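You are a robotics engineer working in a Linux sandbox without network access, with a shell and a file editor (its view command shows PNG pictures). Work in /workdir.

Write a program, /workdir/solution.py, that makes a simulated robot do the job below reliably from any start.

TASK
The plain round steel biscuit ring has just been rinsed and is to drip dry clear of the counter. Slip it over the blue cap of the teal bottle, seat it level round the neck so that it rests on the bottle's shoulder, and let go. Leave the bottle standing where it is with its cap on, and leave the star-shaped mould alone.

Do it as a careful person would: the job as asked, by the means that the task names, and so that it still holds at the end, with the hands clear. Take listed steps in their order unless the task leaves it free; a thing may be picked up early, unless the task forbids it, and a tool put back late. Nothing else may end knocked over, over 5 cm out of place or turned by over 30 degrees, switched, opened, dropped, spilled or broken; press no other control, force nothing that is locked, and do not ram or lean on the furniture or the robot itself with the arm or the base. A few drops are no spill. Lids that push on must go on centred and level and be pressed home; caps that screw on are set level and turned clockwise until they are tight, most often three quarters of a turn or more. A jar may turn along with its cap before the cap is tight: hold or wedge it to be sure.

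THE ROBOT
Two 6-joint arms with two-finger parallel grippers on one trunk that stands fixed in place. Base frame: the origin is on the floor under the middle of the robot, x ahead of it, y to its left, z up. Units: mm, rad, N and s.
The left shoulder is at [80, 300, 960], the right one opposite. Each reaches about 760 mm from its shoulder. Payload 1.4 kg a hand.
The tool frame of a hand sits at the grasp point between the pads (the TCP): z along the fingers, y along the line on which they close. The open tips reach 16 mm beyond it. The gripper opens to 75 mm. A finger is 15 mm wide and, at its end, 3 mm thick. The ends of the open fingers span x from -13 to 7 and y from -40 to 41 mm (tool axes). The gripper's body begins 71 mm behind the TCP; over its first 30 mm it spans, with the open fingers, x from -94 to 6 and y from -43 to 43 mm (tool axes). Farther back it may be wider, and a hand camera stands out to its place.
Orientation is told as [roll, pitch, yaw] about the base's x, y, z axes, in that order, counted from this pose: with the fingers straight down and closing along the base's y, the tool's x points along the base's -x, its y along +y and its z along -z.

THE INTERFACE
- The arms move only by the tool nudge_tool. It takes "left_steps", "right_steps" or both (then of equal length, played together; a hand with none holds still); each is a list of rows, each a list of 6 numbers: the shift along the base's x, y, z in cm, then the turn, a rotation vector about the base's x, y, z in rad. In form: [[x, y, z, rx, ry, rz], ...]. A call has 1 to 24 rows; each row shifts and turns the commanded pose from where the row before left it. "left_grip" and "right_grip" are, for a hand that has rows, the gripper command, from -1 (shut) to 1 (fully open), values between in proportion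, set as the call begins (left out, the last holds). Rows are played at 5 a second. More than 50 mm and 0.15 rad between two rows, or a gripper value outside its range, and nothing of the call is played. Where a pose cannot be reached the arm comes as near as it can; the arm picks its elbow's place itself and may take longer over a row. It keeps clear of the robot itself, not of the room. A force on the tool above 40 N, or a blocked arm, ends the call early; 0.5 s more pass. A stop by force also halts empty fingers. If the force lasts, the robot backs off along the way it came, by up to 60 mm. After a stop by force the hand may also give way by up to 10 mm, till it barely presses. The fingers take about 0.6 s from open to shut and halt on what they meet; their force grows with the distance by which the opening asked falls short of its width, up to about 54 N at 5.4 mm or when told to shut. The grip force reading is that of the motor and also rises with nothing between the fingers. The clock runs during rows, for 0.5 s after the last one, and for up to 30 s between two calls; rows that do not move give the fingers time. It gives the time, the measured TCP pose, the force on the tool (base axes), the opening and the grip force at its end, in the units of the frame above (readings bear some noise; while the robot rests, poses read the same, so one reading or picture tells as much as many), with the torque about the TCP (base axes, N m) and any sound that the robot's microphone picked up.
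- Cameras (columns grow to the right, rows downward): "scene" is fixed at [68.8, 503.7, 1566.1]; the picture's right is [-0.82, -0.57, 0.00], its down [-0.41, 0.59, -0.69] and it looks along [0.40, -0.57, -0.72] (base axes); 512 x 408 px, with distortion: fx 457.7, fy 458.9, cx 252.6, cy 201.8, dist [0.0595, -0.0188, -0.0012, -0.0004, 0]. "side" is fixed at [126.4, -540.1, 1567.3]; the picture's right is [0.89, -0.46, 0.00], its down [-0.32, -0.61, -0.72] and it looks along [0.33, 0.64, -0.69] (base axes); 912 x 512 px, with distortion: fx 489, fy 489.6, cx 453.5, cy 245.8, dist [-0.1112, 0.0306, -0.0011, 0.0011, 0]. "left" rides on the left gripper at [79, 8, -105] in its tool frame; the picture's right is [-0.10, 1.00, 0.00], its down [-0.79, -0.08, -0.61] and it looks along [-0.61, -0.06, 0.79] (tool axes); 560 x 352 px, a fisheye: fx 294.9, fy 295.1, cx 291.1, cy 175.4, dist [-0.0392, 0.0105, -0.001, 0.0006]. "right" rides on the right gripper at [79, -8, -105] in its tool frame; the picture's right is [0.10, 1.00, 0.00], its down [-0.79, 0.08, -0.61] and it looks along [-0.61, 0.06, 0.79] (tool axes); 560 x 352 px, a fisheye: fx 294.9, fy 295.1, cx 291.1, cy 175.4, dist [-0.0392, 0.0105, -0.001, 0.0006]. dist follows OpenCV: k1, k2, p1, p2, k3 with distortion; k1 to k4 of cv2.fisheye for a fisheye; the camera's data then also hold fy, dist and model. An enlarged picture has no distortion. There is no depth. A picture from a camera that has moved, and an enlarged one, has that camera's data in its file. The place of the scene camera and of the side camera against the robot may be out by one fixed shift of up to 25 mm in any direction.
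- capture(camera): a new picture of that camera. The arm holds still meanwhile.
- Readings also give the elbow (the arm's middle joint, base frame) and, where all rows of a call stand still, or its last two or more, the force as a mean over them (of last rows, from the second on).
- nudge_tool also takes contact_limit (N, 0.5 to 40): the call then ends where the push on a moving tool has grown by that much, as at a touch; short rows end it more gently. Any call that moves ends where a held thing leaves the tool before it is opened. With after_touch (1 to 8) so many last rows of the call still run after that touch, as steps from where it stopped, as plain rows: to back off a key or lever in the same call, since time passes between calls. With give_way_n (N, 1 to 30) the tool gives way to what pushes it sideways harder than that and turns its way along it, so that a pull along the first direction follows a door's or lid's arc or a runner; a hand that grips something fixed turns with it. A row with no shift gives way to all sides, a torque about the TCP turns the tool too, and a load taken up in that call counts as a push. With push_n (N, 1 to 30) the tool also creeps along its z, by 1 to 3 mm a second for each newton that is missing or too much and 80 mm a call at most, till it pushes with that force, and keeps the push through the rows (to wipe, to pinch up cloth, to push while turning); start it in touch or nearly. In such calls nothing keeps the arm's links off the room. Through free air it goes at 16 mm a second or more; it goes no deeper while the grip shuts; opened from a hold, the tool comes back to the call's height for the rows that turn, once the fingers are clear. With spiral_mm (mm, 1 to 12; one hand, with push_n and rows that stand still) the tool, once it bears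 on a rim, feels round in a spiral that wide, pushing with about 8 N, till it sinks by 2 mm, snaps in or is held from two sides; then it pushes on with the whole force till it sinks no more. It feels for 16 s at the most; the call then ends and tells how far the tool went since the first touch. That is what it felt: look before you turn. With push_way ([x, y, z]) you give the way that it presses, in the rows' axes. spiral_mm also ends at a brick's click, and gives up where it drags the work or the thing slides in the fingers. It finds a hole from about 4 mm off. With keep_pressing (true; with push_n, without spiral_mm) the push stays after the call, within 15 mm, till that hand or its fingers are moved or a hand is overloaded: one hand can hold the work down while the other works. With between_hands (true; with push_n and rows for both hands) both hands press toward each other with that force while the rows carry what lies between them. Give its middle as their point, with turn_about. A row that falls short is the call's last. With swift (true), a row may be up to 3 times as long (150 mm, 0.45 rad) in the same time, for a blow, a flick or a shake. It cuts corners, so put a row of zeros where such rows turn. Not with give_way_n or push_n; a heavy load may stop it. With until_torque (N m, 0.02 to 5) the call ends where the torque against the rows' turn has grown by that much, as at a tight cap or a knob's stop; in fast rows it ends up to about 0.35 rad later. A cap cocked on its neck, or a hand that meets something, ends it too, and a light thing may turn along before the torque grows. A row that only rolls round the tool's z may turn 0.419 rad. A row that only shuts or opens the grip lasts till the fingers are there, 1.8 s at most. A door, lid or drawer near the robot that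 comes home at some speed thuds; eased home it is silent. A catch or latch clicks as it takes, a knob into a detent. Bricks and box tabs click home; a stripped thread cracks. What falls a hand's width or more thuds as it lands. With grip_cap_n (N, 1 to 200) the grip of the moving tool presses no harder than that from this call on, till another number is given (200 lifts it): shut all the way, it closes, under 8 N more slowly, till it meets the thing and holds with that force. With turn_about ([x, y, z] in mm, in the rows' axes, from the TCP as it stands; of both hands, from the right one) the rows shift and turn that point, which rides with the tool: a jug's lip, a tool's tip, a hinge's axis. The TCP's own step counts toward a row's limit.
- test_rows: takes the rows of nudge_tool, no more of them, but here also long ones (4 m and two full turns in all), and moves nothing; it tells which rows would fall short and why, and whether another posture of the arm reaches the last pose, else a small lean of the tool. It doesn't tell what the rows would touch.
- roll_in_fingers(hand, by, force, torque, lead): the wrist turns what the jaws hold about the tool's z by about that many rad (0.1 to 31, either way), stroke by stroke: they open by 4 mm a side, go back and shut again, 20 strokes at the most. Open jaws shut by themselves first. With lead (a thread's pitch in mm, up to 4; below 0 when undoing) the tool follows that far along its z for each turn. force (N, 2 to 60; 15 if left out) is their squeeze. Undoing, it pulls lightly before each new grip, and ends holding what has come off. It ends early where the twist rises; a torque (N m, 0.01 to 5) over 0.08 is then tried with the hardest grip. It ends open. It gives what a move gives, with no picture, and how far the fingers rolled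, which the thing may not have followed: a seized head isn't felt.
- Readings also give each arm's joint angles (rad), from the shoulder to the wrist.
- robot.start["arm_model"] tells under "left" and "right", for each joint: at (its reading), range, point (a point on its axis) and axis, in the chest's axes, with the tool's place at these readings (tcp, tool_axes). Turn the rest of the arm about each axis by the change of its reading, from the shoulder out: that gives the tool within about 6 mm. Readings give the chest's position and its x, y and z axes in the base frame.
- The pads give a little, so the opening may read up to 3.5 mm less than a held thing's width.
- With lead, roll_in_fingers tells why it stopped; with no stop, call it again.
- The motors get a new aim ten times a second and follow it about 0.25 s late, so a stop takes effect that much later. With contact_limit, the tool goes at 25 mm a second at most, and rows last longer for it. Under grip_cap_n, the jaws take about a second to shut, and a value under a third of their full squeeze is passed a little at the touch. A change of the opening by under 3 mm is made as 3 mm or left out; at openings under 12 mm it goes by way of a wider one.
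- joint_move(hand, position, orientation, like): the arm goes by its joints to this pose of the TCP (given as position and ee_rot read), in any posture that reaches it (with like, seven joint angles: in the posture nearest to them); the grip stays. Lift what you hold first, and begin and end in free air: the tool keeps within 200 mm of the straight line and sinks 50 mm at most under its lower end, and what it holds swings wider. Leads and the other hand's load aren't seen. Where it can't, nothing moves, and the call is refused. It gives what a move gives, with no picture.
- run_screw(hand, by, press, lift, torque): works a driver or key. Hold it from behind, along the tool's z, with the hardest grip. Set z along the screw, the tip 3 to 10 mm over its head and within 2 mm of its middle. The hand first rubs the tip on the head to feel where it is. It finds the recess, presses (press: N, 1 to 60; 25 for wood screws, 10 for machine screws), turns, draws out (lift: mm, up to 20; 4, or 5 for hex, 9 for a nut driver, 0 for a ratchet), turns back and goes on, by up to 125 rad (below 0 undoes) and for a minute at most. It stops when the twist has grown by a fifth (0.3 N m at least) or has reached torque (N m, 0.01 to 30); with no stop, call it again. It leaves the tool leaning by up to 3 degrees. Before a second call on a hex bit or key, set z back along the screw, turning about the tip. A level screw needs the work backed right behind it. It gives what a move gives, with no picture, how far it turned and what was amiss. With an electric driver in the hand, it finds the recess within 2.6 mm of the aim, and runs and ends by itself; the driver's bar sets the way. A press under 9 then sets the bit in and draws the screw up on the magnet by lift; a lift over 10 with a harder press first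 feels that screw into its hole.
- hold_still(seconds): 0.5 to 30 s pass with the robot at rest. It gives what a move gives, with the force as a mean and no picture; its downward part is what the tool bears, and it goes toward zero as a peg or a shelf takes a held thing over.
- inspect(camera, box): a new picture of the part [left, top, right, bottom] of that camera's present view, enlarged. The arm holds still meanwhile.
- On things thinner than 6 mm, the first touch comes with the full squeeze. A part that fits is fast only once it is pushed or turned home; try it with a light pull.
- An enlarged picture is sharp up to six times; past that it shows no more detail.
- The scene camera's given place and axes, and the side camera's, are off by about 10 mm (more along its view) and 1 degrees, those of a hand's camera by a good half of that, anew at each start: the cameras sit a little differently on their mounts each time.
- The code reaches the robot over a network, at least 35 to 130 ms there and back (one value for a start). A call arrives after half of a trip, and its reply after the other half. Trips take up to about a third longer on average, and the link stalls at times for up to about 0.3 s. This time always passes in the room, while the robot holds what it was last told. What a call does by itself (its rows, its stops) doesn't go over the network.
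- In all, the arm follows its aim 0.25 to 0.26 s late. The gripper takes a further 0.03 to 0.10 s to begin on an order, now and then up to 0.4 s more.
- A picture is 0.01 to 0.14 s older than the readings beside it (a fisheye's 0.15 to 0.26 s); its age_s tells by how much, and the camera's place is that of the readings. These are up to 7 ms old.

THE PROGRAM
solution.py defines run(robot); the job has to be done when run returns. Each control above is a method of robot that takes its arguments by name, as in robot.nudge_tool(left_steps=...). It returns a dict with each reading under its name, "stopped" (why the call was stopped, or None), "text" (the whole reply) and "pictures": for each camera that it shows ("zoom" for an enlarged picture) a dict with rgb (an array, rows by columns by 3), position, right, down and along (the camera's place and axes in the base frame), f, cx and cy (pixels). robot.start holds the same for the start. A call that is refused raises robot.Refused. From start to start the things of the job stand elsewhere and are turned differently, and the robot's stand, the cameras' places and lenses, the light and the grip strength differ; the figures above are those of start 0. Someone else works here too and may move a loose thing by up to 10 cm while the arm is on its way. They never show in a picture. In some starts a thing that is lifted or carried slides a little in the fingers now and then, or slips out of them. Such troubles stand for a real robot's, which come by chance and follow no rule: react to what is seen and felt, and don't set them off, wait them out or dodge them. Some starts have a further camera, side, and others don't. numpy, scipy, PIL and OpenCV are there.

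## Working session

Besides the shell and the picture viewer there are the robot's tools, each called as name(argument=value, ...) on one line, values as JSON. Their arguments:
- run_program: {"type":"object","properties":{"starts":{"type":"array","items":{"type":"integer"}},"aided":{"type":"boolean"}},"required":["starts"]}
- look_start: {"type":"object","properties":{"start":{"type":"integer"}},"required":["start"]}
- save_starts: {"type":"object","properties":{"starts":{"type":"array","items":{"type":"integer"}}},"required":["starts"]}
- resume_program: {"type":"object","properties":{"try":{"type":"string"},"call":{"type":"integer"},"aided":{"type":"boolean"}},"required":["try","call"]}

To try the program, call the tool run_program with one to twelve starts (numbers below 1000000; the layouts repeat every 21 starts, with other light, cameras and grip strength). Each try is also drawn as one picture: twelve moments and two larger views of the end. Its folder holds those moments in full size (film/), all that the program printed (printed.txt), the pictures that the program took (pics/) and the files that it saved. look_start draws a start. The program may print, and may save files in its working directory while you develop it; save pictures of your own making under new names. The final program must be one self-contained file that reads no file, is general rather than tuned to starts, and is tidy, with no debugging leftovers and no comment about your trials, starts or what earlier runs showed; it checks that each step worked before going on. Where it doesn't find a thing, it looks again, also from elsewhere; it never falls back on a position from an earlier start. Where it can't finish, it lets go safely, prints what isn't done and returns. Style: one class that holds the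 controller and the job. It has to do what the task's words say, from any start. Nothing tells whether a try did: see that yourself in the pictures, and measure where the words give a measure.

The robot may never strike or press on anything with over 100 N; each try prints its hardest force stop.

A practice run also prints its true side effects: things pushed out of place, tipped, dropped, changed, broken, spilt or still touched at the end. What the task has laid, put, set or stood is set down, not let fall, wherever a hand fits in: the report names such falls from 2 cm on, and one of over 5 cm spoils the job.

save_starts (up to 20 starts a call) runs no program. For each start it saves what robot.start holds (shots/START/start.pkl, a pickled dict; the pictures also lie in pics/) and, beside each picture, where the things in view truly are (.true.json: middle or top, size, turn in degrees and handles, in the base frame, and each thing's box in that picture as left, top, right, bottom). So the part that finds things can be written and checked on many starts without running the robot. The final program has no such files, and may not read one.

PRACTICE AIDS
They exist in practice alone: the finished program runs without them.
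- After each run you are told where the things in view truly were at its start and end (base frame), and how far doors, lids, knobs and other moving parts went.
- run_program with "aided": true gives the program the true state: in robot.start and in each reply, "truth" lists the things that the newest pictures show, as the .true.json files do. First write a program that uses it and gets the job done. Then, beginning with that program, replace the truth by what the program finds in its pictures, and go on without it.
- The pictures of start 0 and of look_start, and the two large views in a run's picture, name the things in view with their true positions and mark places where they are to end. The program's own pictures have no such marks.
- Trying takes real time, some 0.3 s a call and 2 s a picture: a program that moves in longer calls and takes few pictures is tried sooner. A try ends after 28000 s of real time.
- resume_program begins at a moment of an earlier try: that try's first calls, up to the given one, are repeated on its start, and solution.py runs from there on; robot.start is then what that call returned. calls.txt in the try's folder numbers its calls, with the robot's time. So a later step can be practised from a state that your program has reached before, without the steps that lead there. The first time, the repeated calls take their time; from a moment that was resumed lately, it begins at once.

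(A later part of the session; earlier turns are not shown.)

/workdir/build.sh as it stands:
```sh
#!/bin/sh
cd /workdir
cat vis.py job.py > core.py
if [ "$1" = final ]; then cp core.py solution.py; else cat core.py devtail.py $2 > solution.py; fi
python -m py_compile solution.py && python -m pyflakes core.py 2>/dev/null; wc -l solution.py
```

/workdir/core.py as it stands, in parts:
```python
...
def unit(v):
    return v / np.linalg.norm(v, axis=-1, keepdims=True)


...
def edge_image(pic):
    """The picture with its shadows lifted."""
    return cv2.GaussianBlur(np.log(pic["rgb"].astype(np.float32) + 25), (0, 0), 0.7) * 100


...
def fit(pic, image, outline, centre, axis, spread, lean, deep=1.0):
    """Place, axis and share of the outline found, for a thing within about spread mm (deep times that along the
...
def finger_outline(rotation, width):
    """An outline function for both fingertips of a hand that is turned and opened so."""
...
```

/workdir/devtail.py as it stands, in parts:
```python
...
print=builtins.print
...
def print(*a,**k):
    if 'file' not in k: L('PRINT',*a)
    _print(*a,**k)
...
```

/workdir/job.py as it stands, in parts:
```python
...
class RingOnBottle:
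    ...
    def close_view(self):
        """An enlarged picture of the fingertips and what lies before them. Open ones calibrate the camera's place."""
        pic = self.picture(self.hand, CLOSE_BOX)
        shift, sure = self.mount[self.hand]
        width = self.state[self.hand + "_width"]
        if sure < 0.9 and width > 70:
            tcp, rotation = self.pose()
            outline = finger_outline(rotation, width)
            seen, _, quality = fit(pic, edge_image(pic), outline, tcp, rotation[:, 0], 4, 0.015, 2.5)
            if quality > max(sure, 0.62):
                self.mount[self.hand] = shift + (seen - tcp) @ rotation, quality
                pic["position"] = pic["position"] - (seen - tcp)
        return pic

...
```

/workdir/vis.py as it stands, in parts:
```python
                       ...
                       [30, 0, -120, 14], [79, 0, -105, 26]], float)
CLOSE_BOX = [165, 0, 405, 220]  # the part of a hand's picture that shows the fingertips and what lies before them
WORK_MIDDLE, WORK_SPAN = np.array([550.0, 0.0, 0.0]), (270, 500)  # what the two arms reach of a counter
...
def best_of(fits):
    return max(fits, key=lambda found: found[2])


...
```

View /tmp/s5003.png

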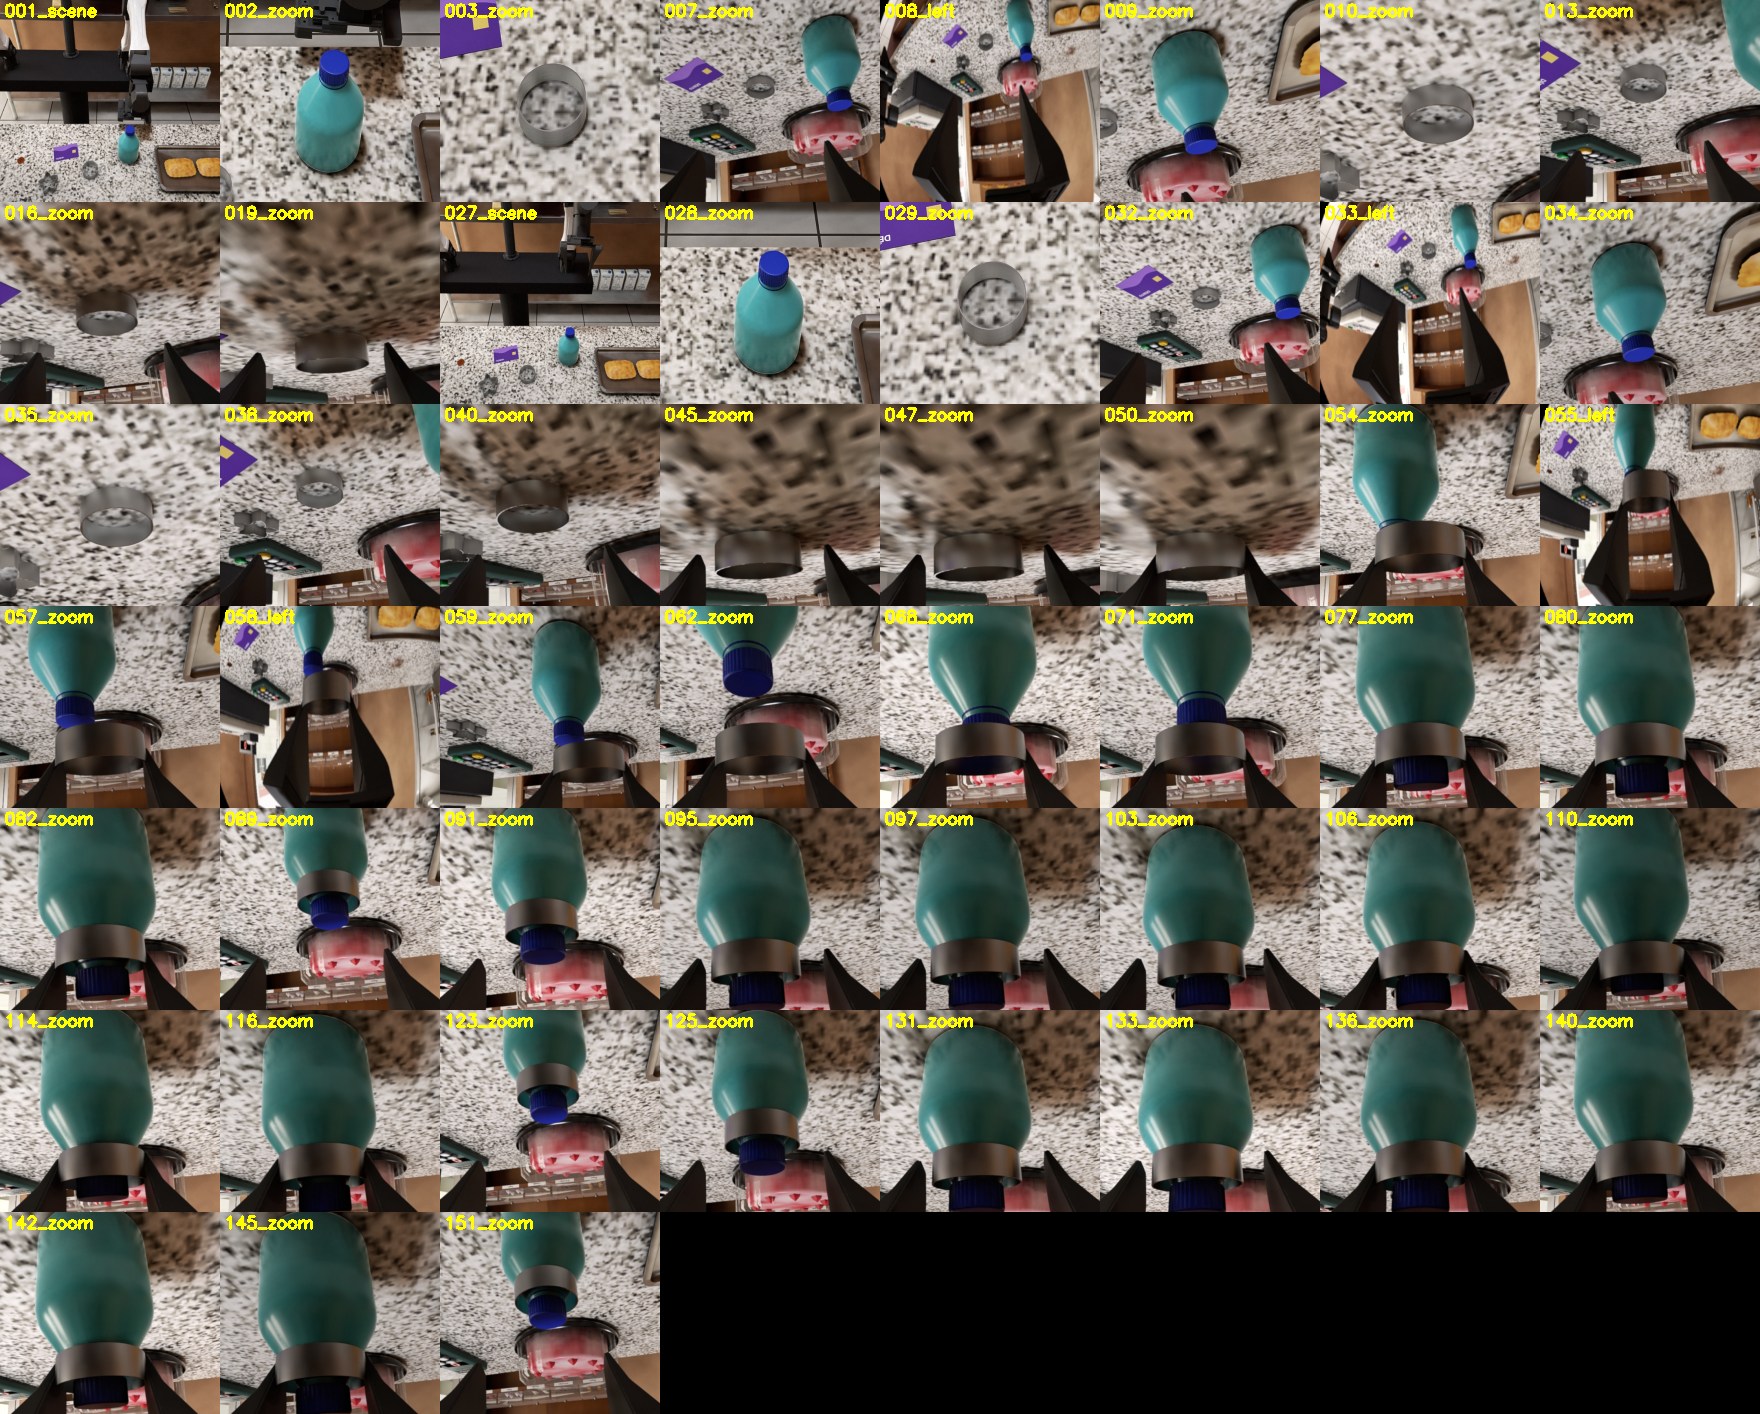

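```bash
cd /workdir && cp solution.py final_v1.py && cat devtail.py && cat brief.py && ./build.sh
```

```text
import pickle, traceback, time, sys
np.set_printoptions(suppress=True,precision=1,linewidth=200)
import builtins
print=builtins.print
LOG=open('log.txt','w'); PICS=[]; TR={}; NC=[0]
def L(*a): print(*a,file=LOG); LOG.flush()
class Proxy:
    Refused=Exception
    def __init__(s,r): s.r=r; s.start=r.start; s.Refused=r.Refused; s.note(r.start)
    def note(s,r):
        for t in r.get('truth',[]) or []: TR[t['name']]=t
    def __getattr__(s,n):
        def f(**k):
            r=getattr(s.r,n)(**k); s.note(r); NC[0]+=1
            if r.get('stopped'): L('  STOP',r['stopped'])
            for l in r.get('text','').split('\n'):
                if n=='nudge_tool' and not l.startswith(('left','right','clock','chest')): L('  TEXT',l[:300])
            return r
        return f
def T(n):
    t=TR.get({'ring':'round biscuit mould','cap':'lid'}[n]); 
    return (np.array(t['centre'])+(8*UP if n=='cap' else 0),t['tilt']) if t else (np.zeros(3),-1)
_fit=fit
def fit(pic,image,outline,*a,**k):
    c,ax,q=_fit(pic,image,outline,*a,**k)
    n={ring_outline:'ring',bottle_outline:'cap'}.get(outline)
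    if n and TR: L(f'    fit {n} {c} err {c-T(n)[0]} ax {np.degrees(ax[:2])} true {T(n)[1]} q {q:.2f}')
    else: L(f'    fit {n} {c} ax {np.degrees(ax[:2])} q {q:.2f}')
    return c,ax,q
def wrap(name,after):
    f=getattr(RingOnBottle,name)
    def g(s,*a,**k):
        if after is None: L(f'[{NC[0]}] {name} t={s.state["clock"]}')
        r=f(s,*a,**k)
        if after: after(s,r,*a,**k)
        return r
    setattr(RingOnBottle,name,g)
for n in ('survey','pick','slip_over','seat','stand_back','withdraw','search_from_hand','retake','check','face_bottle','grasp','release','drag'):
    if hasattr(RingOnBottle,n): wrap(n,None)
def a_glide(s,r,p,R,*a,**k):
    q,B=s.pose(); L(f'[{NC[0]}]  to {p} tilt {degrees_off(-R[:,2]):.1f} err {q-p} {np.degrees(turn_of(B@R.T))} F {s.state[s.hand+"_contact_force"]} w {s.state[s.hand+"_width"]}')
wrap('glide',a_glide)
def a_pic(s,r,cam,box=None):
    PICS.append(dict(n=NC[0],pic=r,pose=s.pose(),ring=T('ring'),cap=T('cap'),width=s.state[s.hand+'_width'])); L(f'[{NC[0]}]  pic#{len(PICS)-1} {cam} {"zoom" if box else ""}'+(f' camoff {(r["position"]-s.pose()[0])@s.pose()[1]+s.mount[s.hand][0]}' if cam in HANDS else '')+(f' true ring {T("ring")[0]} cap {T("cap")[0]}' if TR else ''))
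wrap('picture',a_pic)
wrap('plan',lambda s,r,*a:L('plan',s.hand,s.tilt,round(np.degrees(s.swing)),r))
wrap('level_by',lambda s,r,*a:L('    bias',np.degrees(turn_of(s.bias[s.hand])),'mount',s.mount[s.hand][0]))
def a_held(s,r,*a,**k):
    R=attitude(0,s.tilt); L('    held',R@s.held[0],np.degrees((R@s.held[1])[:2]))
wrap('sight_held',a_held)
def a_lie(s,r):
    top,axis=s.top,s.bottle_axis
    Z=turn(s.heading(s.top)*UP); L('    LIE',np.array(r),'rel',(s.ring-top)@Z,'ax',np.degrees(((s.ring_axis-axis)@Z)[:2]),*(('true',(T('ring')[0]-T('cap')[0])@Z,T('ring')[1]) if TR else ()))
wrap('lie',a_lie)
_fr=fit_ring
def fit_ring(*a,**k):
    r=_fr(*a,**k); L(f'      -> q {r[2]:.2f}'); return r
_print=print
def print(*a,**k):
    if 'file' not in k: L('PRINT',*a)
    _print(*a,**k)
def run(robot):
    j=RingOnBottle(Proxy(robot))
    try: j.run()
    except Exception: L(traceback.format_exc()); print(traceback.format_exc()[-300:])
    finally: pickle.dump(PICS,open('pics.pkl','wb')); L('end',j.state['clock'],NC[0]); LOG.close()
import sys,glob,re,numpy as np
for d in sorted(sum((glob.glob(f'runs/{a}*') for a in sys.argv[1:]),[])):
    L=open(d+'/log.txt').read().split('\n')
    lies=[l for l in L if 'LIE' in l]
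    f=lambda l:re.search(r'LIE (\[.*?\])',l).group(1)+(' T'+l.split()[-1] if 'true' in l else '')
    held=[np.array(re.search(r'held \[(.*?)\]',l).group(1).split(),float) for l in L if '  held' in l]
    qs=[]; 
    for i,l in enumerate(L):
        if '  held' in l:
            j=i-1; q=[]
            while 'pic#' not in L[j]:
                if '-> q' in L[j]: q.append(float(L[j].split()[-1]))
                j-=1
            qs.append(max(q))
    fq=[float(l.split()[-1]) for l in L if 'fit None' in l]
    print(d[5:],[l for l in L if l.startswith('plan')][-1][5:],'| n',len(lies),*[f(l) for l in lies[-2:]],'| held',held[0] if held else '',held[-1] if held else '','minq',min(qs,default=0),'finger',max(fq,default=0),len(fq),'retakes',sum('retake' in l for l in L))
    for l in L:
        if 'STOP' in l or 'TEXT' in l or ('PRINT' in l and 'rests level' not in l) or 'Error' in l: print('      ',l[:170])
913 solution.py
```

run_program(starts=[5003], aided=true)

```text
start 5003: the program ran to its end; ended at 68 s after 47 calls; force stops 0; side effects: none; picture: runs/023_start5003/film.png
truly, at the start (base frame, mm): round biscuit mould middle [640.0, 140.0, 909.0], turned -90.0 degrees; hand gel bottle middle [580.0, 270.0, 958.0], turned -90.0 degrees; lid middle [580.0, 270.0, 1011.0], turned -90.0 degrees; fried pastel middle [632.0, 442.0, 916.0], turned -85.0 degrees; coin middle [600.0, -100.0, 901.0], turned -90.0 degrees; debit card middle [570.0, 50.0, 900.0], turned -78.0 degrees; cash drawer middle [696.0, -400.0, 941.0], slid to 0.0 (shut 0.0, open 272.0); pastel tray middle [630.0, 550.0, 907.0], turned -90.0 degrees; fried pastel middle [629.0, 550.0, 916.0], turned -87.0 degrees; till zero key middle [680.0, -412.0, 1045.0], slid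 to -0.0 (shut 0.0, open 4.0); till drawer key middle [605.0, -550.0, 1020.0], turned to 0.0 degrees (shut 0.0, open 90.0); till total key middle [700.0, -510.0, 1045.0], slid to -0.0 (shut 0.0, open 4.0); star biscuit mould middle [680.0, 7.0, 909.0], turned -90.0 degrees; terminal confirm key middle [757.0, -98.0, 931.0], slid to -0.0 (shut 0.0, open 4.0); fried pastel middle [630.0, 659.0, 916.0], turned -88.0 degrees; terminal zero key middle [757.0, -70.0, 931.0], slid to -0.0 (shut 0.0, open 4.0)
truly, at the end (base frame, mm): round biscuit mould middle [580.0, 270.0, 992.0], turned -80.0 degrees; hand gel bottle middle [580.0, 270.0, 958.0], turned -90.0 degrees; lid middle [580.0, 270.0, 1011.0], turned -90.0 degrees; coin middle [600.0, -100.0, 901.0], turned -90.0 degrees; cash drawer middle [696.0, -400.0, 941.0], slid to 0.0 (shut 0.0, open 272.0); fried pastel middle [632.0, 442.0, 916.0], turned -85.0 degrees; till zero key middle [680.0, -412.0, 1045.0], slid to -0.0 (shut 0.0, open 4.0); till drawer key middle [605.0, -550.0, 1020.0], turned to 0.0 degrees (shut 0.0, open 90.0); debit card middle [570.0, 50.0, 900.0], turned -78.0 degrees; till one key middle [712.0, -380.0, 1045.0], slid to -0.0 (shut 0.0, open 4.0); till two key middle [712.0, -412.0, 1045.0], slid to -0.0 (shut 0.0, open 4.0); fried pastel middle [629.0, 550.0, 916.0], turned -87.0 degrees; till three key middle [712.0, -444.0, 1045.0], slid to -0.0 (shut 0.0, open 4.0); pastel tray middle [630.0, 550.0, 907.0], turned -90.0 degrees; till four key middle [744.0, -380.0, 1045.0], slid to -0.0 (shut 0.0, open 4.0); till five key middle [744.0, -412.0, 1045.0], slid to -0.0 (shut 0.0, open 4.0)
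truly, parts that move: cash drawer slides from 0 (shut) to 272 (open) mm: 0 at the start, 0 to 0 on the way, 0 at the end; till zero key slides from 0 (shut) to 4 (open) mm: -0 at the start, -0 to -0 on the way, -0 at the end; till drawer key turns from 0 (shut) to 90 (open) degrees: 0 at the start, 0 to 0 on the way, 0 at the end; till total key slides from 0 (shut) to 4 (open) mm: -0 at the start, -0 to -0 on the way, -0 at the end; terminal confirm key slides from 0 (shut) to 4 (open) mm: -0 at the start, -0 to -0 on the way, -0 at the end; terminal zero key slides from 0 (shut) to 4 (open) mm: -0 at the start, -0 to -0 on the way, -0 at the end; terminal nine key slides from 0 (shut) to 4 (open) mm: -0 at the start, -0 to -0 on the way, -0 at the end; till one key slides from 0 (shut) to 4 (open) mm: -0 at the start, -0 to -0 on the way, -0 at the end
The ring rests level on the bottle's shoulder.
```

```bash
cd /workdir && cp final_v1.py solution.py && head -75 runs/023_start5003/log.txt | cut -c1-200; for n in 007 009 010 013 016 019; do cat runs/022_start5003/pics/${n}_zoom.json; echo; done; ls runs/023_start5003/pics | grep png | head -16 | paste -sd' '
```

```text
[0] survey t=0.0
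[1]  pic#0 scene  true ring [640. 140. 909.] cap [ 580.  270. 1019.]
[2]  pic#1 scene zoom true ring [640. 140. 909.] cap [ 580.  270. 1019.]
    fit cap [ 570.8  251.6 1016.6] err [ -9.2 -18.4  -2.4] ax [0.3 0.8] true 0 q 0.79
    fit cap [ 574.   251.3 1020.2] err [ -6.  -18.7   1.2] ax [0.3 0.7] true 0 q 0.86
[3]  pic#2 scene zoom true ring [640. 140. 909.] cap [ 580.  270. 1019.]
    fit ring [638.  120.7 918.7] err [ -2.  -19.3   9.7] ax [-0.9  0.1] true 0 q 0.73
      -> q 0.73
    fit ring [638.1 120.7 918.8] err [ -1.9 -19.3   9.8] ax [-0.8 -0. ] true 0 q 0.72
      -> q 0.72
plan left 38 0 True
[3] search_from_hand t=0.0
[3] stand_back t=0.0
[4]  to [394.7 303.2 987.5] tilt 15.0 err [-0.8 -0.6  0.3] [ 0.  -0.2  0.2] F [2.2, -0.1, -0.4] w 74.9
[5]  to [ 432.1  222.2 1119.9] tilt 35.0 err [-1.2 -1.1  1. ] [ 0.1 -0.  -0.3] F [-1.9, 1.6, -3.1] w 74.9
[6]  pic#3 left zoom camoff [  78.6    8.1 -105.5] true ring [640. 140. 909.] cap [ 580.  270. 1019.]
    fit None [ 449.3  215.2 1115.5] ax [-45.8  10.6] q 0.64
[7]  pic#4 left  camoff [  78.6    8.1 -105.5] true ring [640. 140. 909.] cap [ 580.  270. 1019.]
[8]  pic#5 left zoom camoff [  78.6    8.1 -105.5] true ring [640. 140. 909.] cap [ 580.  270. 1019.]
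    fit cap [ 543.9  279.3 1019.7] err [-36.1   9.3   0.7] ax [2.6 1.2] true 0 q 0.67
    fit cap [ 543.5  279.3 1020.2] err [-36.5   9.3   1.2] ax [2.9 1. ] true 0 q 0.81
[9]  pic#6 left zoom camoff [  78.6    8.1 -105.5] true ring [640. 140. 909.] cap [ 580.  270. 1019.]
    fit ring [604.  153.5 911.9] err [-36.   13.5   2.9] ax [3.4 0.8] true 0 q 0.78
      -> q 0.78
    fit ring [604.1 153.5 911.9] err [-35.9  13.5   2.9] ax [3.4 0.8] true 0 q 0.78
      -> q 0.78
    bias [-1.3 -2.6  0.9] mount [-12.6  -1.9  15.5]
plan left 38 0 True
[9] pick t=7.2
[10]  to [ 557.3  171.8 1025.4] tilt 38.0 err [-0.2  2.1  1.1] [0.3 0.1 0.4] F [-5.0, 1.3, -2.5] w 74.9
[11]  pic#7 left zoom camoff [  78.9    8.2 -105.3] true ring [640. 140. 909.] cap [ 580.  270. 1019.]
    fit None [ 525.7  175.9 1036.9] ax [-43.7  11.9] q 0.74
    fit ring [642.7 143.9 909.2] err [2.7 3.9 0.2] ax [1.  0.1] true 0 q 0.73
      -> q 0.73
    fit ring [643.5 143.5 908.6] err [ 3.5  3.5 -0.4] ax [0.8 0.2] true 0 q 0.75
      -> q 0.75
    bias [-1.6 -3.4  1.2] mount [  5.4  -7.5 -11.7]
[12]  to [621.9 150.  955.2] tilt 38.0 err [-0.3  1.6  4.3] [ 0.  -0.3  0.2] F [5.6, -0.4, 2.8] w 74.9
[13]  pic#8 left zoom camoff [  79.2    8.  -105.5] true ring [640. 140. 909.] cap [ 580.  270. 1019.]
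    fit None [619.1 151.4 961. ] ax [-43.7  11.5] q 0.82
    fit ring [648.5 137.1 906.3] err [ 8.5 -2.9 -2.7] ax [-0.3  0.4] true 0 q 0.67
      -> q 0.67
    fit ring [648.5 137.2 906.3] err [ 8.5 -2.8 -2.7] ax [-0.3  0.4] true 0 q 0.67
      -> q 0.67
    bias [-1.8 -3.   1.3] mount [  6.3  -8.3 -14.5]
[13] grasp t=15.5
[14]  to [639.6 139.9 911.6] tilt 38.0 err [-0.2  1.1  3.4] [ 0.  -0.1 -0. ] F [-3.6, 0.7, 0.5] w 74.9
[15]  to [639.6 139.9 911.6] tilt 38.0 err [1.3 0.5 1.4] [-0.1 -0.6  0.1] F [-2.5, 2.0, -0.5] w 74.9
[16]  to [639.6 139.9 911.6] tilt 38.0 err [1.4 0.4 1.6] [-0.  -0.5  0.1] F [-3.9, 1.9, -0.2] w 74.9
[17]  to [639.6 139.9 911.6] tilt 38.0 err [1.1 0.2 1.6] [-0.  -0.5  0.1] F [0.2, 0.6, 1.2] w 74.9
[18]  pic#9 left zoom camoff [  78.9    7.7 -105.6] true ring [640. 140. 909.] cap [ 580.  270. 1019.]
    fit None [640.1 140.3 913.7] ax [-43.5  11.6] q 0.81
    fit ring [645.5 135.5 906.6] err [ 5.5 -4.5 -2.4] ax [-0.3 -0.3] true 0 q 0.69
      -> q 0.69
    fit ring [645.4 135.5 906.6] err [ 5.4 -4.5 -2.4] ax [-0.2 -0.3] true 0 q 0.69
      -> q 0.69
    fit ring [645.4 135.5 906.6] err [ 5.4 -4.5 -2.4] ax [-0.2 -0.3] true 0 q 0.69
      -> q 0.69
[19]  to [636.8 137.9 912.1] tilt 38.2 err [3.1 1.7 1.6] [ 0.2 -0.8  0.3] F [5.7, -1.4, 0.9] w 74.9
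[20]  to [636.8 137.9 912.1] tilt 38.2 err [1.9 0.8 1.2] [-0.1 -0.6  0. ] F [6.9, -2.3, 0.1] w 74.9
[21]  to [636.8 137.9 912.1] tilt 38.2 err [ 1.  -1.2  1.5] [-0.1 -0.3  0.1] F [-5.0, 2.0, -1.3] w 74.9
[22]  to [636.8 137.9 912.1] tilt 38.2 err [1.3 0.7 1.3] [-0.1 -0.6 -0.1] F [5.3, -0.9, 0.8] w 74.9
[23]  pic#10 left zoom camoff [  79.1    7.7 -105.4] true ring [640. 140. 909.] cap [ 580.  270. 1019.]
    fit None [637.5 138.7 913.6] ax [-43.2  12. ] q 0.81
    fit ring [645.5 137.7 906.7] err [ 5.5 -2.3 -2.3] ax [-0.4 -0.3] true 0 q 0.79
      -> q 0.79
[25]  pic#11 left zoom camoff [  78.7    7.8 -105.2] true ring [639. 139. 913.] cap [ 580.  270. 1019.]
    fit ring [644.6 136.9 910.8] err [ 5.6 -2.1 -2.2] ax [-0.2 -0.1] true 0 q 0.76
      -> q 0.76
    held [ 8.1  0.3 -6.5] [0.4 0.3]
[26]  to [ 635.4  139.1 1057.1] tilt 52.1 err [ 0.7  1.  -7.7] [0.2 0.9 0. ] F [8.5, -3.1, 3.6] w 49.0
[26] slip_over t=35.2
[26] face_bottle t=35.2
[27]  to [ 540.5  280.6 1059.2] tilt 38.4 err [ 1.7 -2.2  0.8] [-0.1 -0.2 -0.1] F [4.0, -0.8, 1.9] w 48.6
[28]  pic#12 left zoom camoff [  79.     8.  -105.4] true ring [ 544.  279. 1051.] cap [ 580.  270. 1019.]
{"position": [310.7, 255.8, 1162.3], "right": [0.283, 0.9576, 0.0534], "down": [0.2788, -0.1354, 0.9507], "along": [0.9177, -0.2542, -0.3053], "f": 549.5, "cx": 296.4, "cy": 441.0, "age_s": 0.215}
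{"position": [310.7, 255.8, 1162.3], "right": [0.2831, 0.9576, 0.0534], "down": [0.2788, -0.1354, 0.9507], "along": [0.9177, -0.2542, -0.3053], "f": 707.9, "cx": 50.0, "cy": 598.9, "age_s": 0.189}
{"position": [310.7, 255.7, 1162.4], "right": [0.2833, 0.9575, 0.0535], "down": [0.2785, -0.1354, 0.9508], "along": [0.9177, -0.2544, -0.3051], "f": 1374.1, "cx": 401.8, "cy": 817.0, "age_s": 0.212}
{"position": [434.5, 213.3, 1068.9], "right": [0.3238, 0.9458, 0.0283], "down": [0.2693, -0.1207, 0.9555], "along": [0.9071, -0.3017, -0.2937], "f": 549.5, "cx": 296.4, "cy": 441.0, "age_s": 0.202}
{"position": [477.6, 195.4, 1009.4], "right": [0.3393, 0.9404, 0.0207], "down": [0.2844, -0.1235, 0.9507], "along": [0.8967, -0.3166, -0.3094], "f": 549.5, "cx": 296.4, "cy": 441.0, "age_s": 0.212}
{"position": [491.8, 187.8, 963.7], "right": [0.3501, 0.9363, 0.0282], "down": [0.2681, -0.1291, 0.9547], "along": [0.8975, -0.3267, -0.2963], "f": 549.5, "cx": 296.4, "cy": 441.0, "age_s": 0.21}
000_left.png 000_right.png 000_scene.png 000_side.png 001_scene.png 002_zoom.png 003_zoom.png 007_zoom.png 008_left.png 009_zoom.png 010_zoom.png 013_zoom.png 015_zoom.png 021_zoom.png 027_zoom.png 030_zoom.png
```

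```bash
cd /workdir && nproc && ls runs | sed 's/_start.*//' | uniq -c | paste -sd' ' && ls runs/*/pics.pkl | wc -l && cat > /tmp/fing.py <<'E'
import sys,glob,json,pickle,numpy as np,cv2,os
sys.path.insert(0,'/workdir')
import core as S
np.set_printoptions(suppress=True,precision=1,linewidth=200)
def load(p):
    j=json.load(open(p[:-4]+'.json'))
    pic={k:(np.array(v,float) if isinstance(v,list) else v) for k,v in j.items()}
    pic['rgb']=cv2.imread(p)[...,::-1].copy()
    return pic
def nominal(hand):
    s=1 if hand=='left' else -1
    along=S.unit(np.array([-0.61,-0.06*s,0.79])); right=S.unit(np.array([-0.10*s,1.0,0.0]))
    right=S.unit(right-along*(right@along)); down=np.cross(along,right)
    return dict(position=np.array([79.,8*s,-105]),right=right,down=down,along=along)
def fingerfit(pic,hand,shift=np.zeros(3),spread=4,deep=2.5,width=75):
    p={**pic,**nominal(hand)}; p['position']=p['position']-shift
    seen,ax,q=S.fit(p,S.edge_image(p),S.finger_outline(np.eye(3),width),np.zeros(3),np.array([1.,0,0]),spread,0.015,deep)
    return shift+seen,q
if __name__=='__main__':
    d='runs/022_start5003/pics/'
    shift,sure=np.zeros(3),0
    for n in ('007','013','016','019','032','036','040','045','047','089','091'):
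        pic=load(d+n+'_zoom.png')
        a=fingerfit(pic,'left',shift); b=fingerfit(pic,'left')
        print(n,'chained',a[0],'%.2f'%a[1],'| from nominal',b[0],'%.2f'%b[1])
        if a[1]>max(sure,.62): shift,sure=a
E
python /tmp/fing.py
```

```text
2
      1 003       1 004       1 005       3 006       3 007       1 008       2 009       2 010       8 011       1 012       1 013      11 014       2 015      12 016      12 017      12 018      12 019       3 020      12 021      12 022       1 023
80
007 chained [-12.5  -2.4  14.6] 0.57 | from nominal [-12.5  -2.4  14.6] 0.57
013 chained [-9.  -3.4 10.1] 0.69 | from nominal [-9.  -3.4 10.1] 0.69
016 chained [  5.6  -8.5 -14. ] 0.84 | from nominal [  5.6  -8.5 -14.1] 0.84
019 chained [  6.1  -8.4 -14.9] 0.85 | from nominal [  6.1  -8.4 -14.8] 0.85
032 chained [  5.9  -8.3 -14.3] 0.81 | from nominal [-8.5 -3.1 10.7] 0.69Traceback (most recent call last):
  File "/tmp/fing.py", line 23, in <module>
    pic=load(d+n+'_zoom.png')
  File "/tmp/fing.py", line 6, in load
    j=json.load(open(p[:-4]+'.json'))
                ~~~~^^^^^^^^^^^^^^^^
FileNotFoundError: [Errno 2] No such file or directory: 'runs/022_start5003/pics/036_zoom.json'
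```

```bash
cd /workdir && cat > /tmp/collect.py <<'E'
import sys,glob,json,pickle,re,collections,numpy as np,os
sys.path.insert(0,'/tmp'); from fing import *
data=collections.defaultdict(list)
for d in sorted(glob.glob('runs/01[1-79]_*')+glob.glob('runs/018_*')+glob.glob('runs/023_*')):
    if not os.path.exists(d+'/pics.pkl'): continue
    P=pickle.load(open(d+'/pics.pkl','rb')); log=open(d+'/log.txt').read()
    cams={int(k):c for k,c in re.findall(r'pic#(\d+) (left|right) zoom',log)}
    keys=collections.Counter((cams[k],round(P[k]['pic']['f']),round(P[k]['pic']['cx'])) for k in cams if k<len(P))
    for k in cams:
        if k>=len(P): continue
        p=P[k]['pic']
        if keys[(cams[k],round(p['f']),round(p['cx']))]>=3 and P[k].get('width',0)>70 and p['rgb'].shape[1]>p['rgb'].shape[0]*1.05:
            key=(int(d.split('start')[1]),cams[k])
            data[key].append(dict(pic={q:p[q] for q in ('rgb','f','cx','cy')},width=P[k]['width'],src=f'{d}#{k}'))
for d in sorted(glob.glob('runs/02[12]_*')):
    Z=[(p,json.load(open(p[:-4]+'.json'))) for p in sorted(glob.glob(d+'/pics/*_zoom.png'))]
    top=collections.Counter((j['f'],j['cx']) for p,j in Z).most_common(1)[0][0]
    Z=[p for p,j in Z if (j['f'],j['cx'])==top]
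    hands=[p.split('_')[-1][:-4] for p in sorted(glob.glob(d+'/pics/*.png')) if '/000_' not in p and p.split('_')[-1][:-4] in('left','right')]
    if len(set(hands))>1: print('two hands',d); Z=Z[-1:]
    else: Z=Z[:4]+Z[-1:]
    for p in Z:
        pic=load(p); data[(int(d.split('start')[1]),hands[-1])].append(dict(pic={q:pic[q] for q in ('rgb','f','cx','cy')},width=75,src=p))
data={k:v[:6] for k,v in data.items()}
print(len(data),sum(map(len,data.values())))
pickle.dump(data,open('/tmp/fingers.pkl','wb'))
E
python /tmp/collect.py && cat > /tmp/study.py <<'E'
import os; os.environ['OMP_NUM_THREADS']='1'; os.environ['OPENBLAS_NUM_THREADS']='1'
import sys,pickle,time; sys.path.insert(0,'/tmp'); from fing import *
from multiprocessing import Pool
cv2.setNumThreads(1)
data=pickle.load(open('/tmp/fingers.pkl','rb'))
def work(key):
    out=[]; along=S.unit(-nominal(key[1])['position'])
    for e in data[key]:
        r={}
        for dep in (0,-12,12): r[dep]=fingerfit(e['pic'],key[1],dep*along,width=e['width'])
        out.append(r)
    return key,out
if __name__=='__main__':
    t=time.time()
    with Pool(2) as p: res=dict(p.map(work,list(data),1))
    pickle.dump(res,open('/tmp/study1.pkl','wb')); print(time.time()-t)
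E
python /tmp/study.py
```

```text
two hands runs/022_start229
24 116
23.649783611297607
```

```bash
cd /workdir && python - <<'E'
import pickle,glob
P=pickle.load(open('runs/023_start5003/pics.pkl','rb'))
for e in P[:8]: print(e['pic']['rgb'].shape,e['pic']['f'],e['pic']['cx'],e.get('width'))
E
sed -i "s/ and p\['rgb'\].shape\[1\]>p\['rgb'\].shape\[0\]\*1.05//" /tmp/collect.py; python /tmp/collect.py
```

```text
(408, 512, 3) 547.3 252.6 74.9
(410, 512, 3) 1748.8 106.3 74.9
(410, 512, 3) 2410.9 447.3 74.9
(560, 560, 3) 549.5 296.4 74.9
(352, 560, 3) 294.9 291.1 74.9
(560, 560, 3) 705.9 47.3 74.9
(560, 560, 3) 1371.0 396.6 74.9
(560, 560, 3) 549.5 296.4 74.9
two hands runs/022_start229
72 391
```

```bash
cd /workdir && python /tmp/study.py && cat > /tmp/eval1.py <<'E'
import pickle,numpy as np
np.set_printoptions(suppress=True,precision=1,linewidth=200)
res=pickle.load(open('/tmp/study1.pkl','rb'))
M={};rows=[]
for key,out in res.items():
    allf=[f for r in out for f in r.values()]
    best=max(allf,key=lambda f:f[1]); near=[f[0] for f in allf if np.linalg.norm(f[0]-best[0])<4 and f[1]>0.7]
    m=np.median(near,0) if near else best[0]; M[key]=m
    line=''
    for i,r in enumerate(out):
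        b=max(r.values(),key=lambda f:f[1])
        e0,eb=np.linalg.norm(r[0][0]-m),np.linalg.norm(b[0]-m)
        rows.append((i,e0,r[0][1],eb,b[1]))
        line+=f' | {e0:4.1f} {r[0][1]:.2f} {eb:4.1f} {b[1]:.2f}'
    if max(r[1] for r in rows[-len(out):])>5 or best[1]<0.78: print(key,m,f'{best[1]:.2f}',line)
pickle.dump(M,open('/tmp/mounts.pkl','wb'))
R=np.array(rows); A=np.array(list(M.values())); print('mount mean',A.mean(0),'sd',A.std(0),'max',np.abs(A).max(0))
for name,e,q in (('single',R[:,1],R[:,2]),('multi',R[:,3],R[:,4])):
    print(name,'n',len(e),'accepted',(q>.62).sum(),'wrong>5',((q>.62)&(e>5)).sum(),'wrong>10',((q>.62)&(e>10)).sum(),'max q of wrong',q[e>6].max() if (e>6).any() else 0)
E
python /tmp/eval1.py
```

```text
73.22754287719727
(24, 'left') [13.2 -4.8 -6.2] 0.95  |  0.1 0.92  0.1 0.92 |  0.0 0.91  0.0 0.91 |  0.1 0.86  0.1 0.86 |  6.7 0.53  2.6 0.63 |  0.1 0.95  0.1 0.95 |  0.0 0.90  0.0 0.90
(5003, 'left') [  6.   -8.4 -14.6] 0.89  | 36.1 0.64 36.2 0.64 |  0.1 0.88  0.1 0.89 |  0.4 0.81  0.4 0.85 |  0.5 0.81  0.5 0.81 |  0.5 0.81  0.5 0.81 |  0.2 0.88  0.2 0.88
mount mean [ 2.8 -0.5 -1.4] sd [5.1 4.  6.1] max [15.2  9.7 16. ]
single n 391 accepted 390 wrong>5 1 wrong>10 1 max q of wrong 0.6396047990989662
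multi n 391 accepted 391 wrong>5 1 wrong>10 1 max q of wrong 0.639982071312338
```

```bash
cd /workdir && sed -i 's/S.best_of(/B(/; s/^CORN=/B=lambda l:max(l,key=lambda f:f[1])\nCORN=/' /tmp/study2.py && timeout 570 python /tmp/study2.py
```

```text
281.54211354255676 286
now right 237 q of right (min,2%,10%) [0.6 0.8 0.8] wrong q [0.7 0.7 0.7 0.7 0.6 0.6 0.6 0.6] [28. 17. 24. 11. 11.  9. 14. 10.]
s6d1.7 right 277 q of right (min,2%,10%) [0.6 0.7 0.8] wrong q [0.8 0.7 0.7 0.7 0.6 0.6 0.6 0.6] [ 5. 27. 17.  4. 27.  9.  4. 20.]
s8d1.2 right 283 q of right (min,2%,10%) [0.6 0.7 0.8] wrong q [0.7 0.6 0.6] [ 6.  4. 26.]
corners right 286 q of right (min,2%,10%) [0.7 0.8 0.8] wrong q [] []
axes right 285 q of right (min,2%,10%) [0.7 0.8 0.8] wrong q [0.6] [4.]
```

```bash
cd /workdir && python - <<'E'
s=open('job.py').read()
old="""            outline = finger_outline(rotation, width)
            seen, _, quality = fit(pic, edge_image(pic), outline, tcp, rotation[:, 0], 4, 0.015, 2.5)
            if quality > max(sure, 0.62):
"""
new="""            image, outline = edge_image(pic), finger_outline(rotation, width)
            guesses = [tcp] if sure > 0.78 else [tcp, *(tcp + (MOUNT_SHIFTS - shift) @ rotation.T)]
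            seen, _, quality = best_of(fit(pic, image, outline, at, rotation[:, 0], 4, 0.015, 2.5) for at in guesses)
            if quality > max(sure, 0.66):
"""
assert s.count(old)==1
open('job.py','w').write(s.replace(old,new))
s=open('vis.py').read()
old="CLOSE_BOX = "
new="""# Guesses, in tool axes, at how far a hand's camera is off its given place.
MOUNT_SHIFTS = np.array([[x, y, z] for x in (-7, 7) for y in (-7, 7) for z in (-7, 7)], float)
CLOSE_BOX = """
assert s.count(old)==1
open('vis.py','w').write(s.replace(old,new))
E
./build.sh final; awk 'length>120' solution.py; diff final_v1.py solution.py
cat > /tmp/t3.py <<'E'
import sys,glob,pickle,time; sys.path.insert(0,'/tmp'); from fing import *
# drive the real close_view on the pictures of the troubled tries
class J(S.RingOnBottle):
    def __init__(s,shift,sure): s.hand='left'; s.mount={'left':(np.array(shift,float),sure)}; s.state={'left_width':74.9}
    def pose(s): return np.zeros(3),np.eye(3)
    def picture(s,*a): 
        p={**s.p,**nominal('left')}; p['position']=p['position']-s.mount['left'][0]; return p
P=[load(f'runs/022_start5003/pics/{n}_zoom.png') for n in('007','013','016','019','032')]+[load('runs/023_start5003/pics/007_zoom.png')]
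for p in P:
    out=''
    for init in (([0,0,0],0),([-12.6,-1.9,15.5],0.69)):
        j=J(*init); j.p=p; t=time.time(); j.close_view(); out+=f' {j.mount["left"][0]} q {j.mount["left"][1]:.2f} ({time.time()-t:.1f}s) |'
    print(out)
E
python /tmp/t3.py
```

```text
848 solution.py
32a33,34
> # Guesses, in tool axes, at how far a hand's camera is off its given place.
> MOUNT_SHIFTS = np.array([[x, y, z] for x in (-7, 7) for y in (-7, 7) for z in (-7, 7)], float)
506,508c508,511
<             outline = finger_outline(rotation, width)
<             seen, _, quality = fit(pic, edge_image(pic), outline, tcp, rotation[:, 0], 4, 0.015, 2.5)
<             if quality > max(sure, 0.62):
---
>             image, outline = edge_image(pic), finger_outline(rotation, width)
>             guesses = [tcp] if sure > 0.78 else [tcp, *(tcp + (MOUNT_SHIFTS - shift) @ rotation.T)]
>             seen, _, quality = best_of(fit(pic, image, outline, at, rotation[:, 0], 4, 0.015, 2.5) for at in guesses)
>             if quality > max(sure, 0.66):
 [0. 0. 0.] q 0.00 (0.9s) | [-12.6  -1.9  15.5] q 0.69 (0.8s) |
 [  5.9  -8.3 -14.3] q 0.76 (0.9s) | [  5.9  -8.3 -14.3] q 0.76 (0.8s) |
 [  5.7  -8.5 -14.2] q 0.84 (0.8s) | [  5.7  -8.5 -14.2] q 0.84 (0.9s) |
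 [  6.2  -8.4 -15. ] q 0.85 (0.9s) | [  6.2  -8.4 -15. ] q 0.85 (0.8s) |
 [  5.9  -8.3 -14.4] q 0.81 (0.8s) | [  5.9  -8.3 -14.4] q 0.81 (0.8s) |
 [  5.9  -8.4 -14.6] q 0.77 (0.8s) | [  5.9  -8.4 -14.6] q 0.77 (0.8s) |
```

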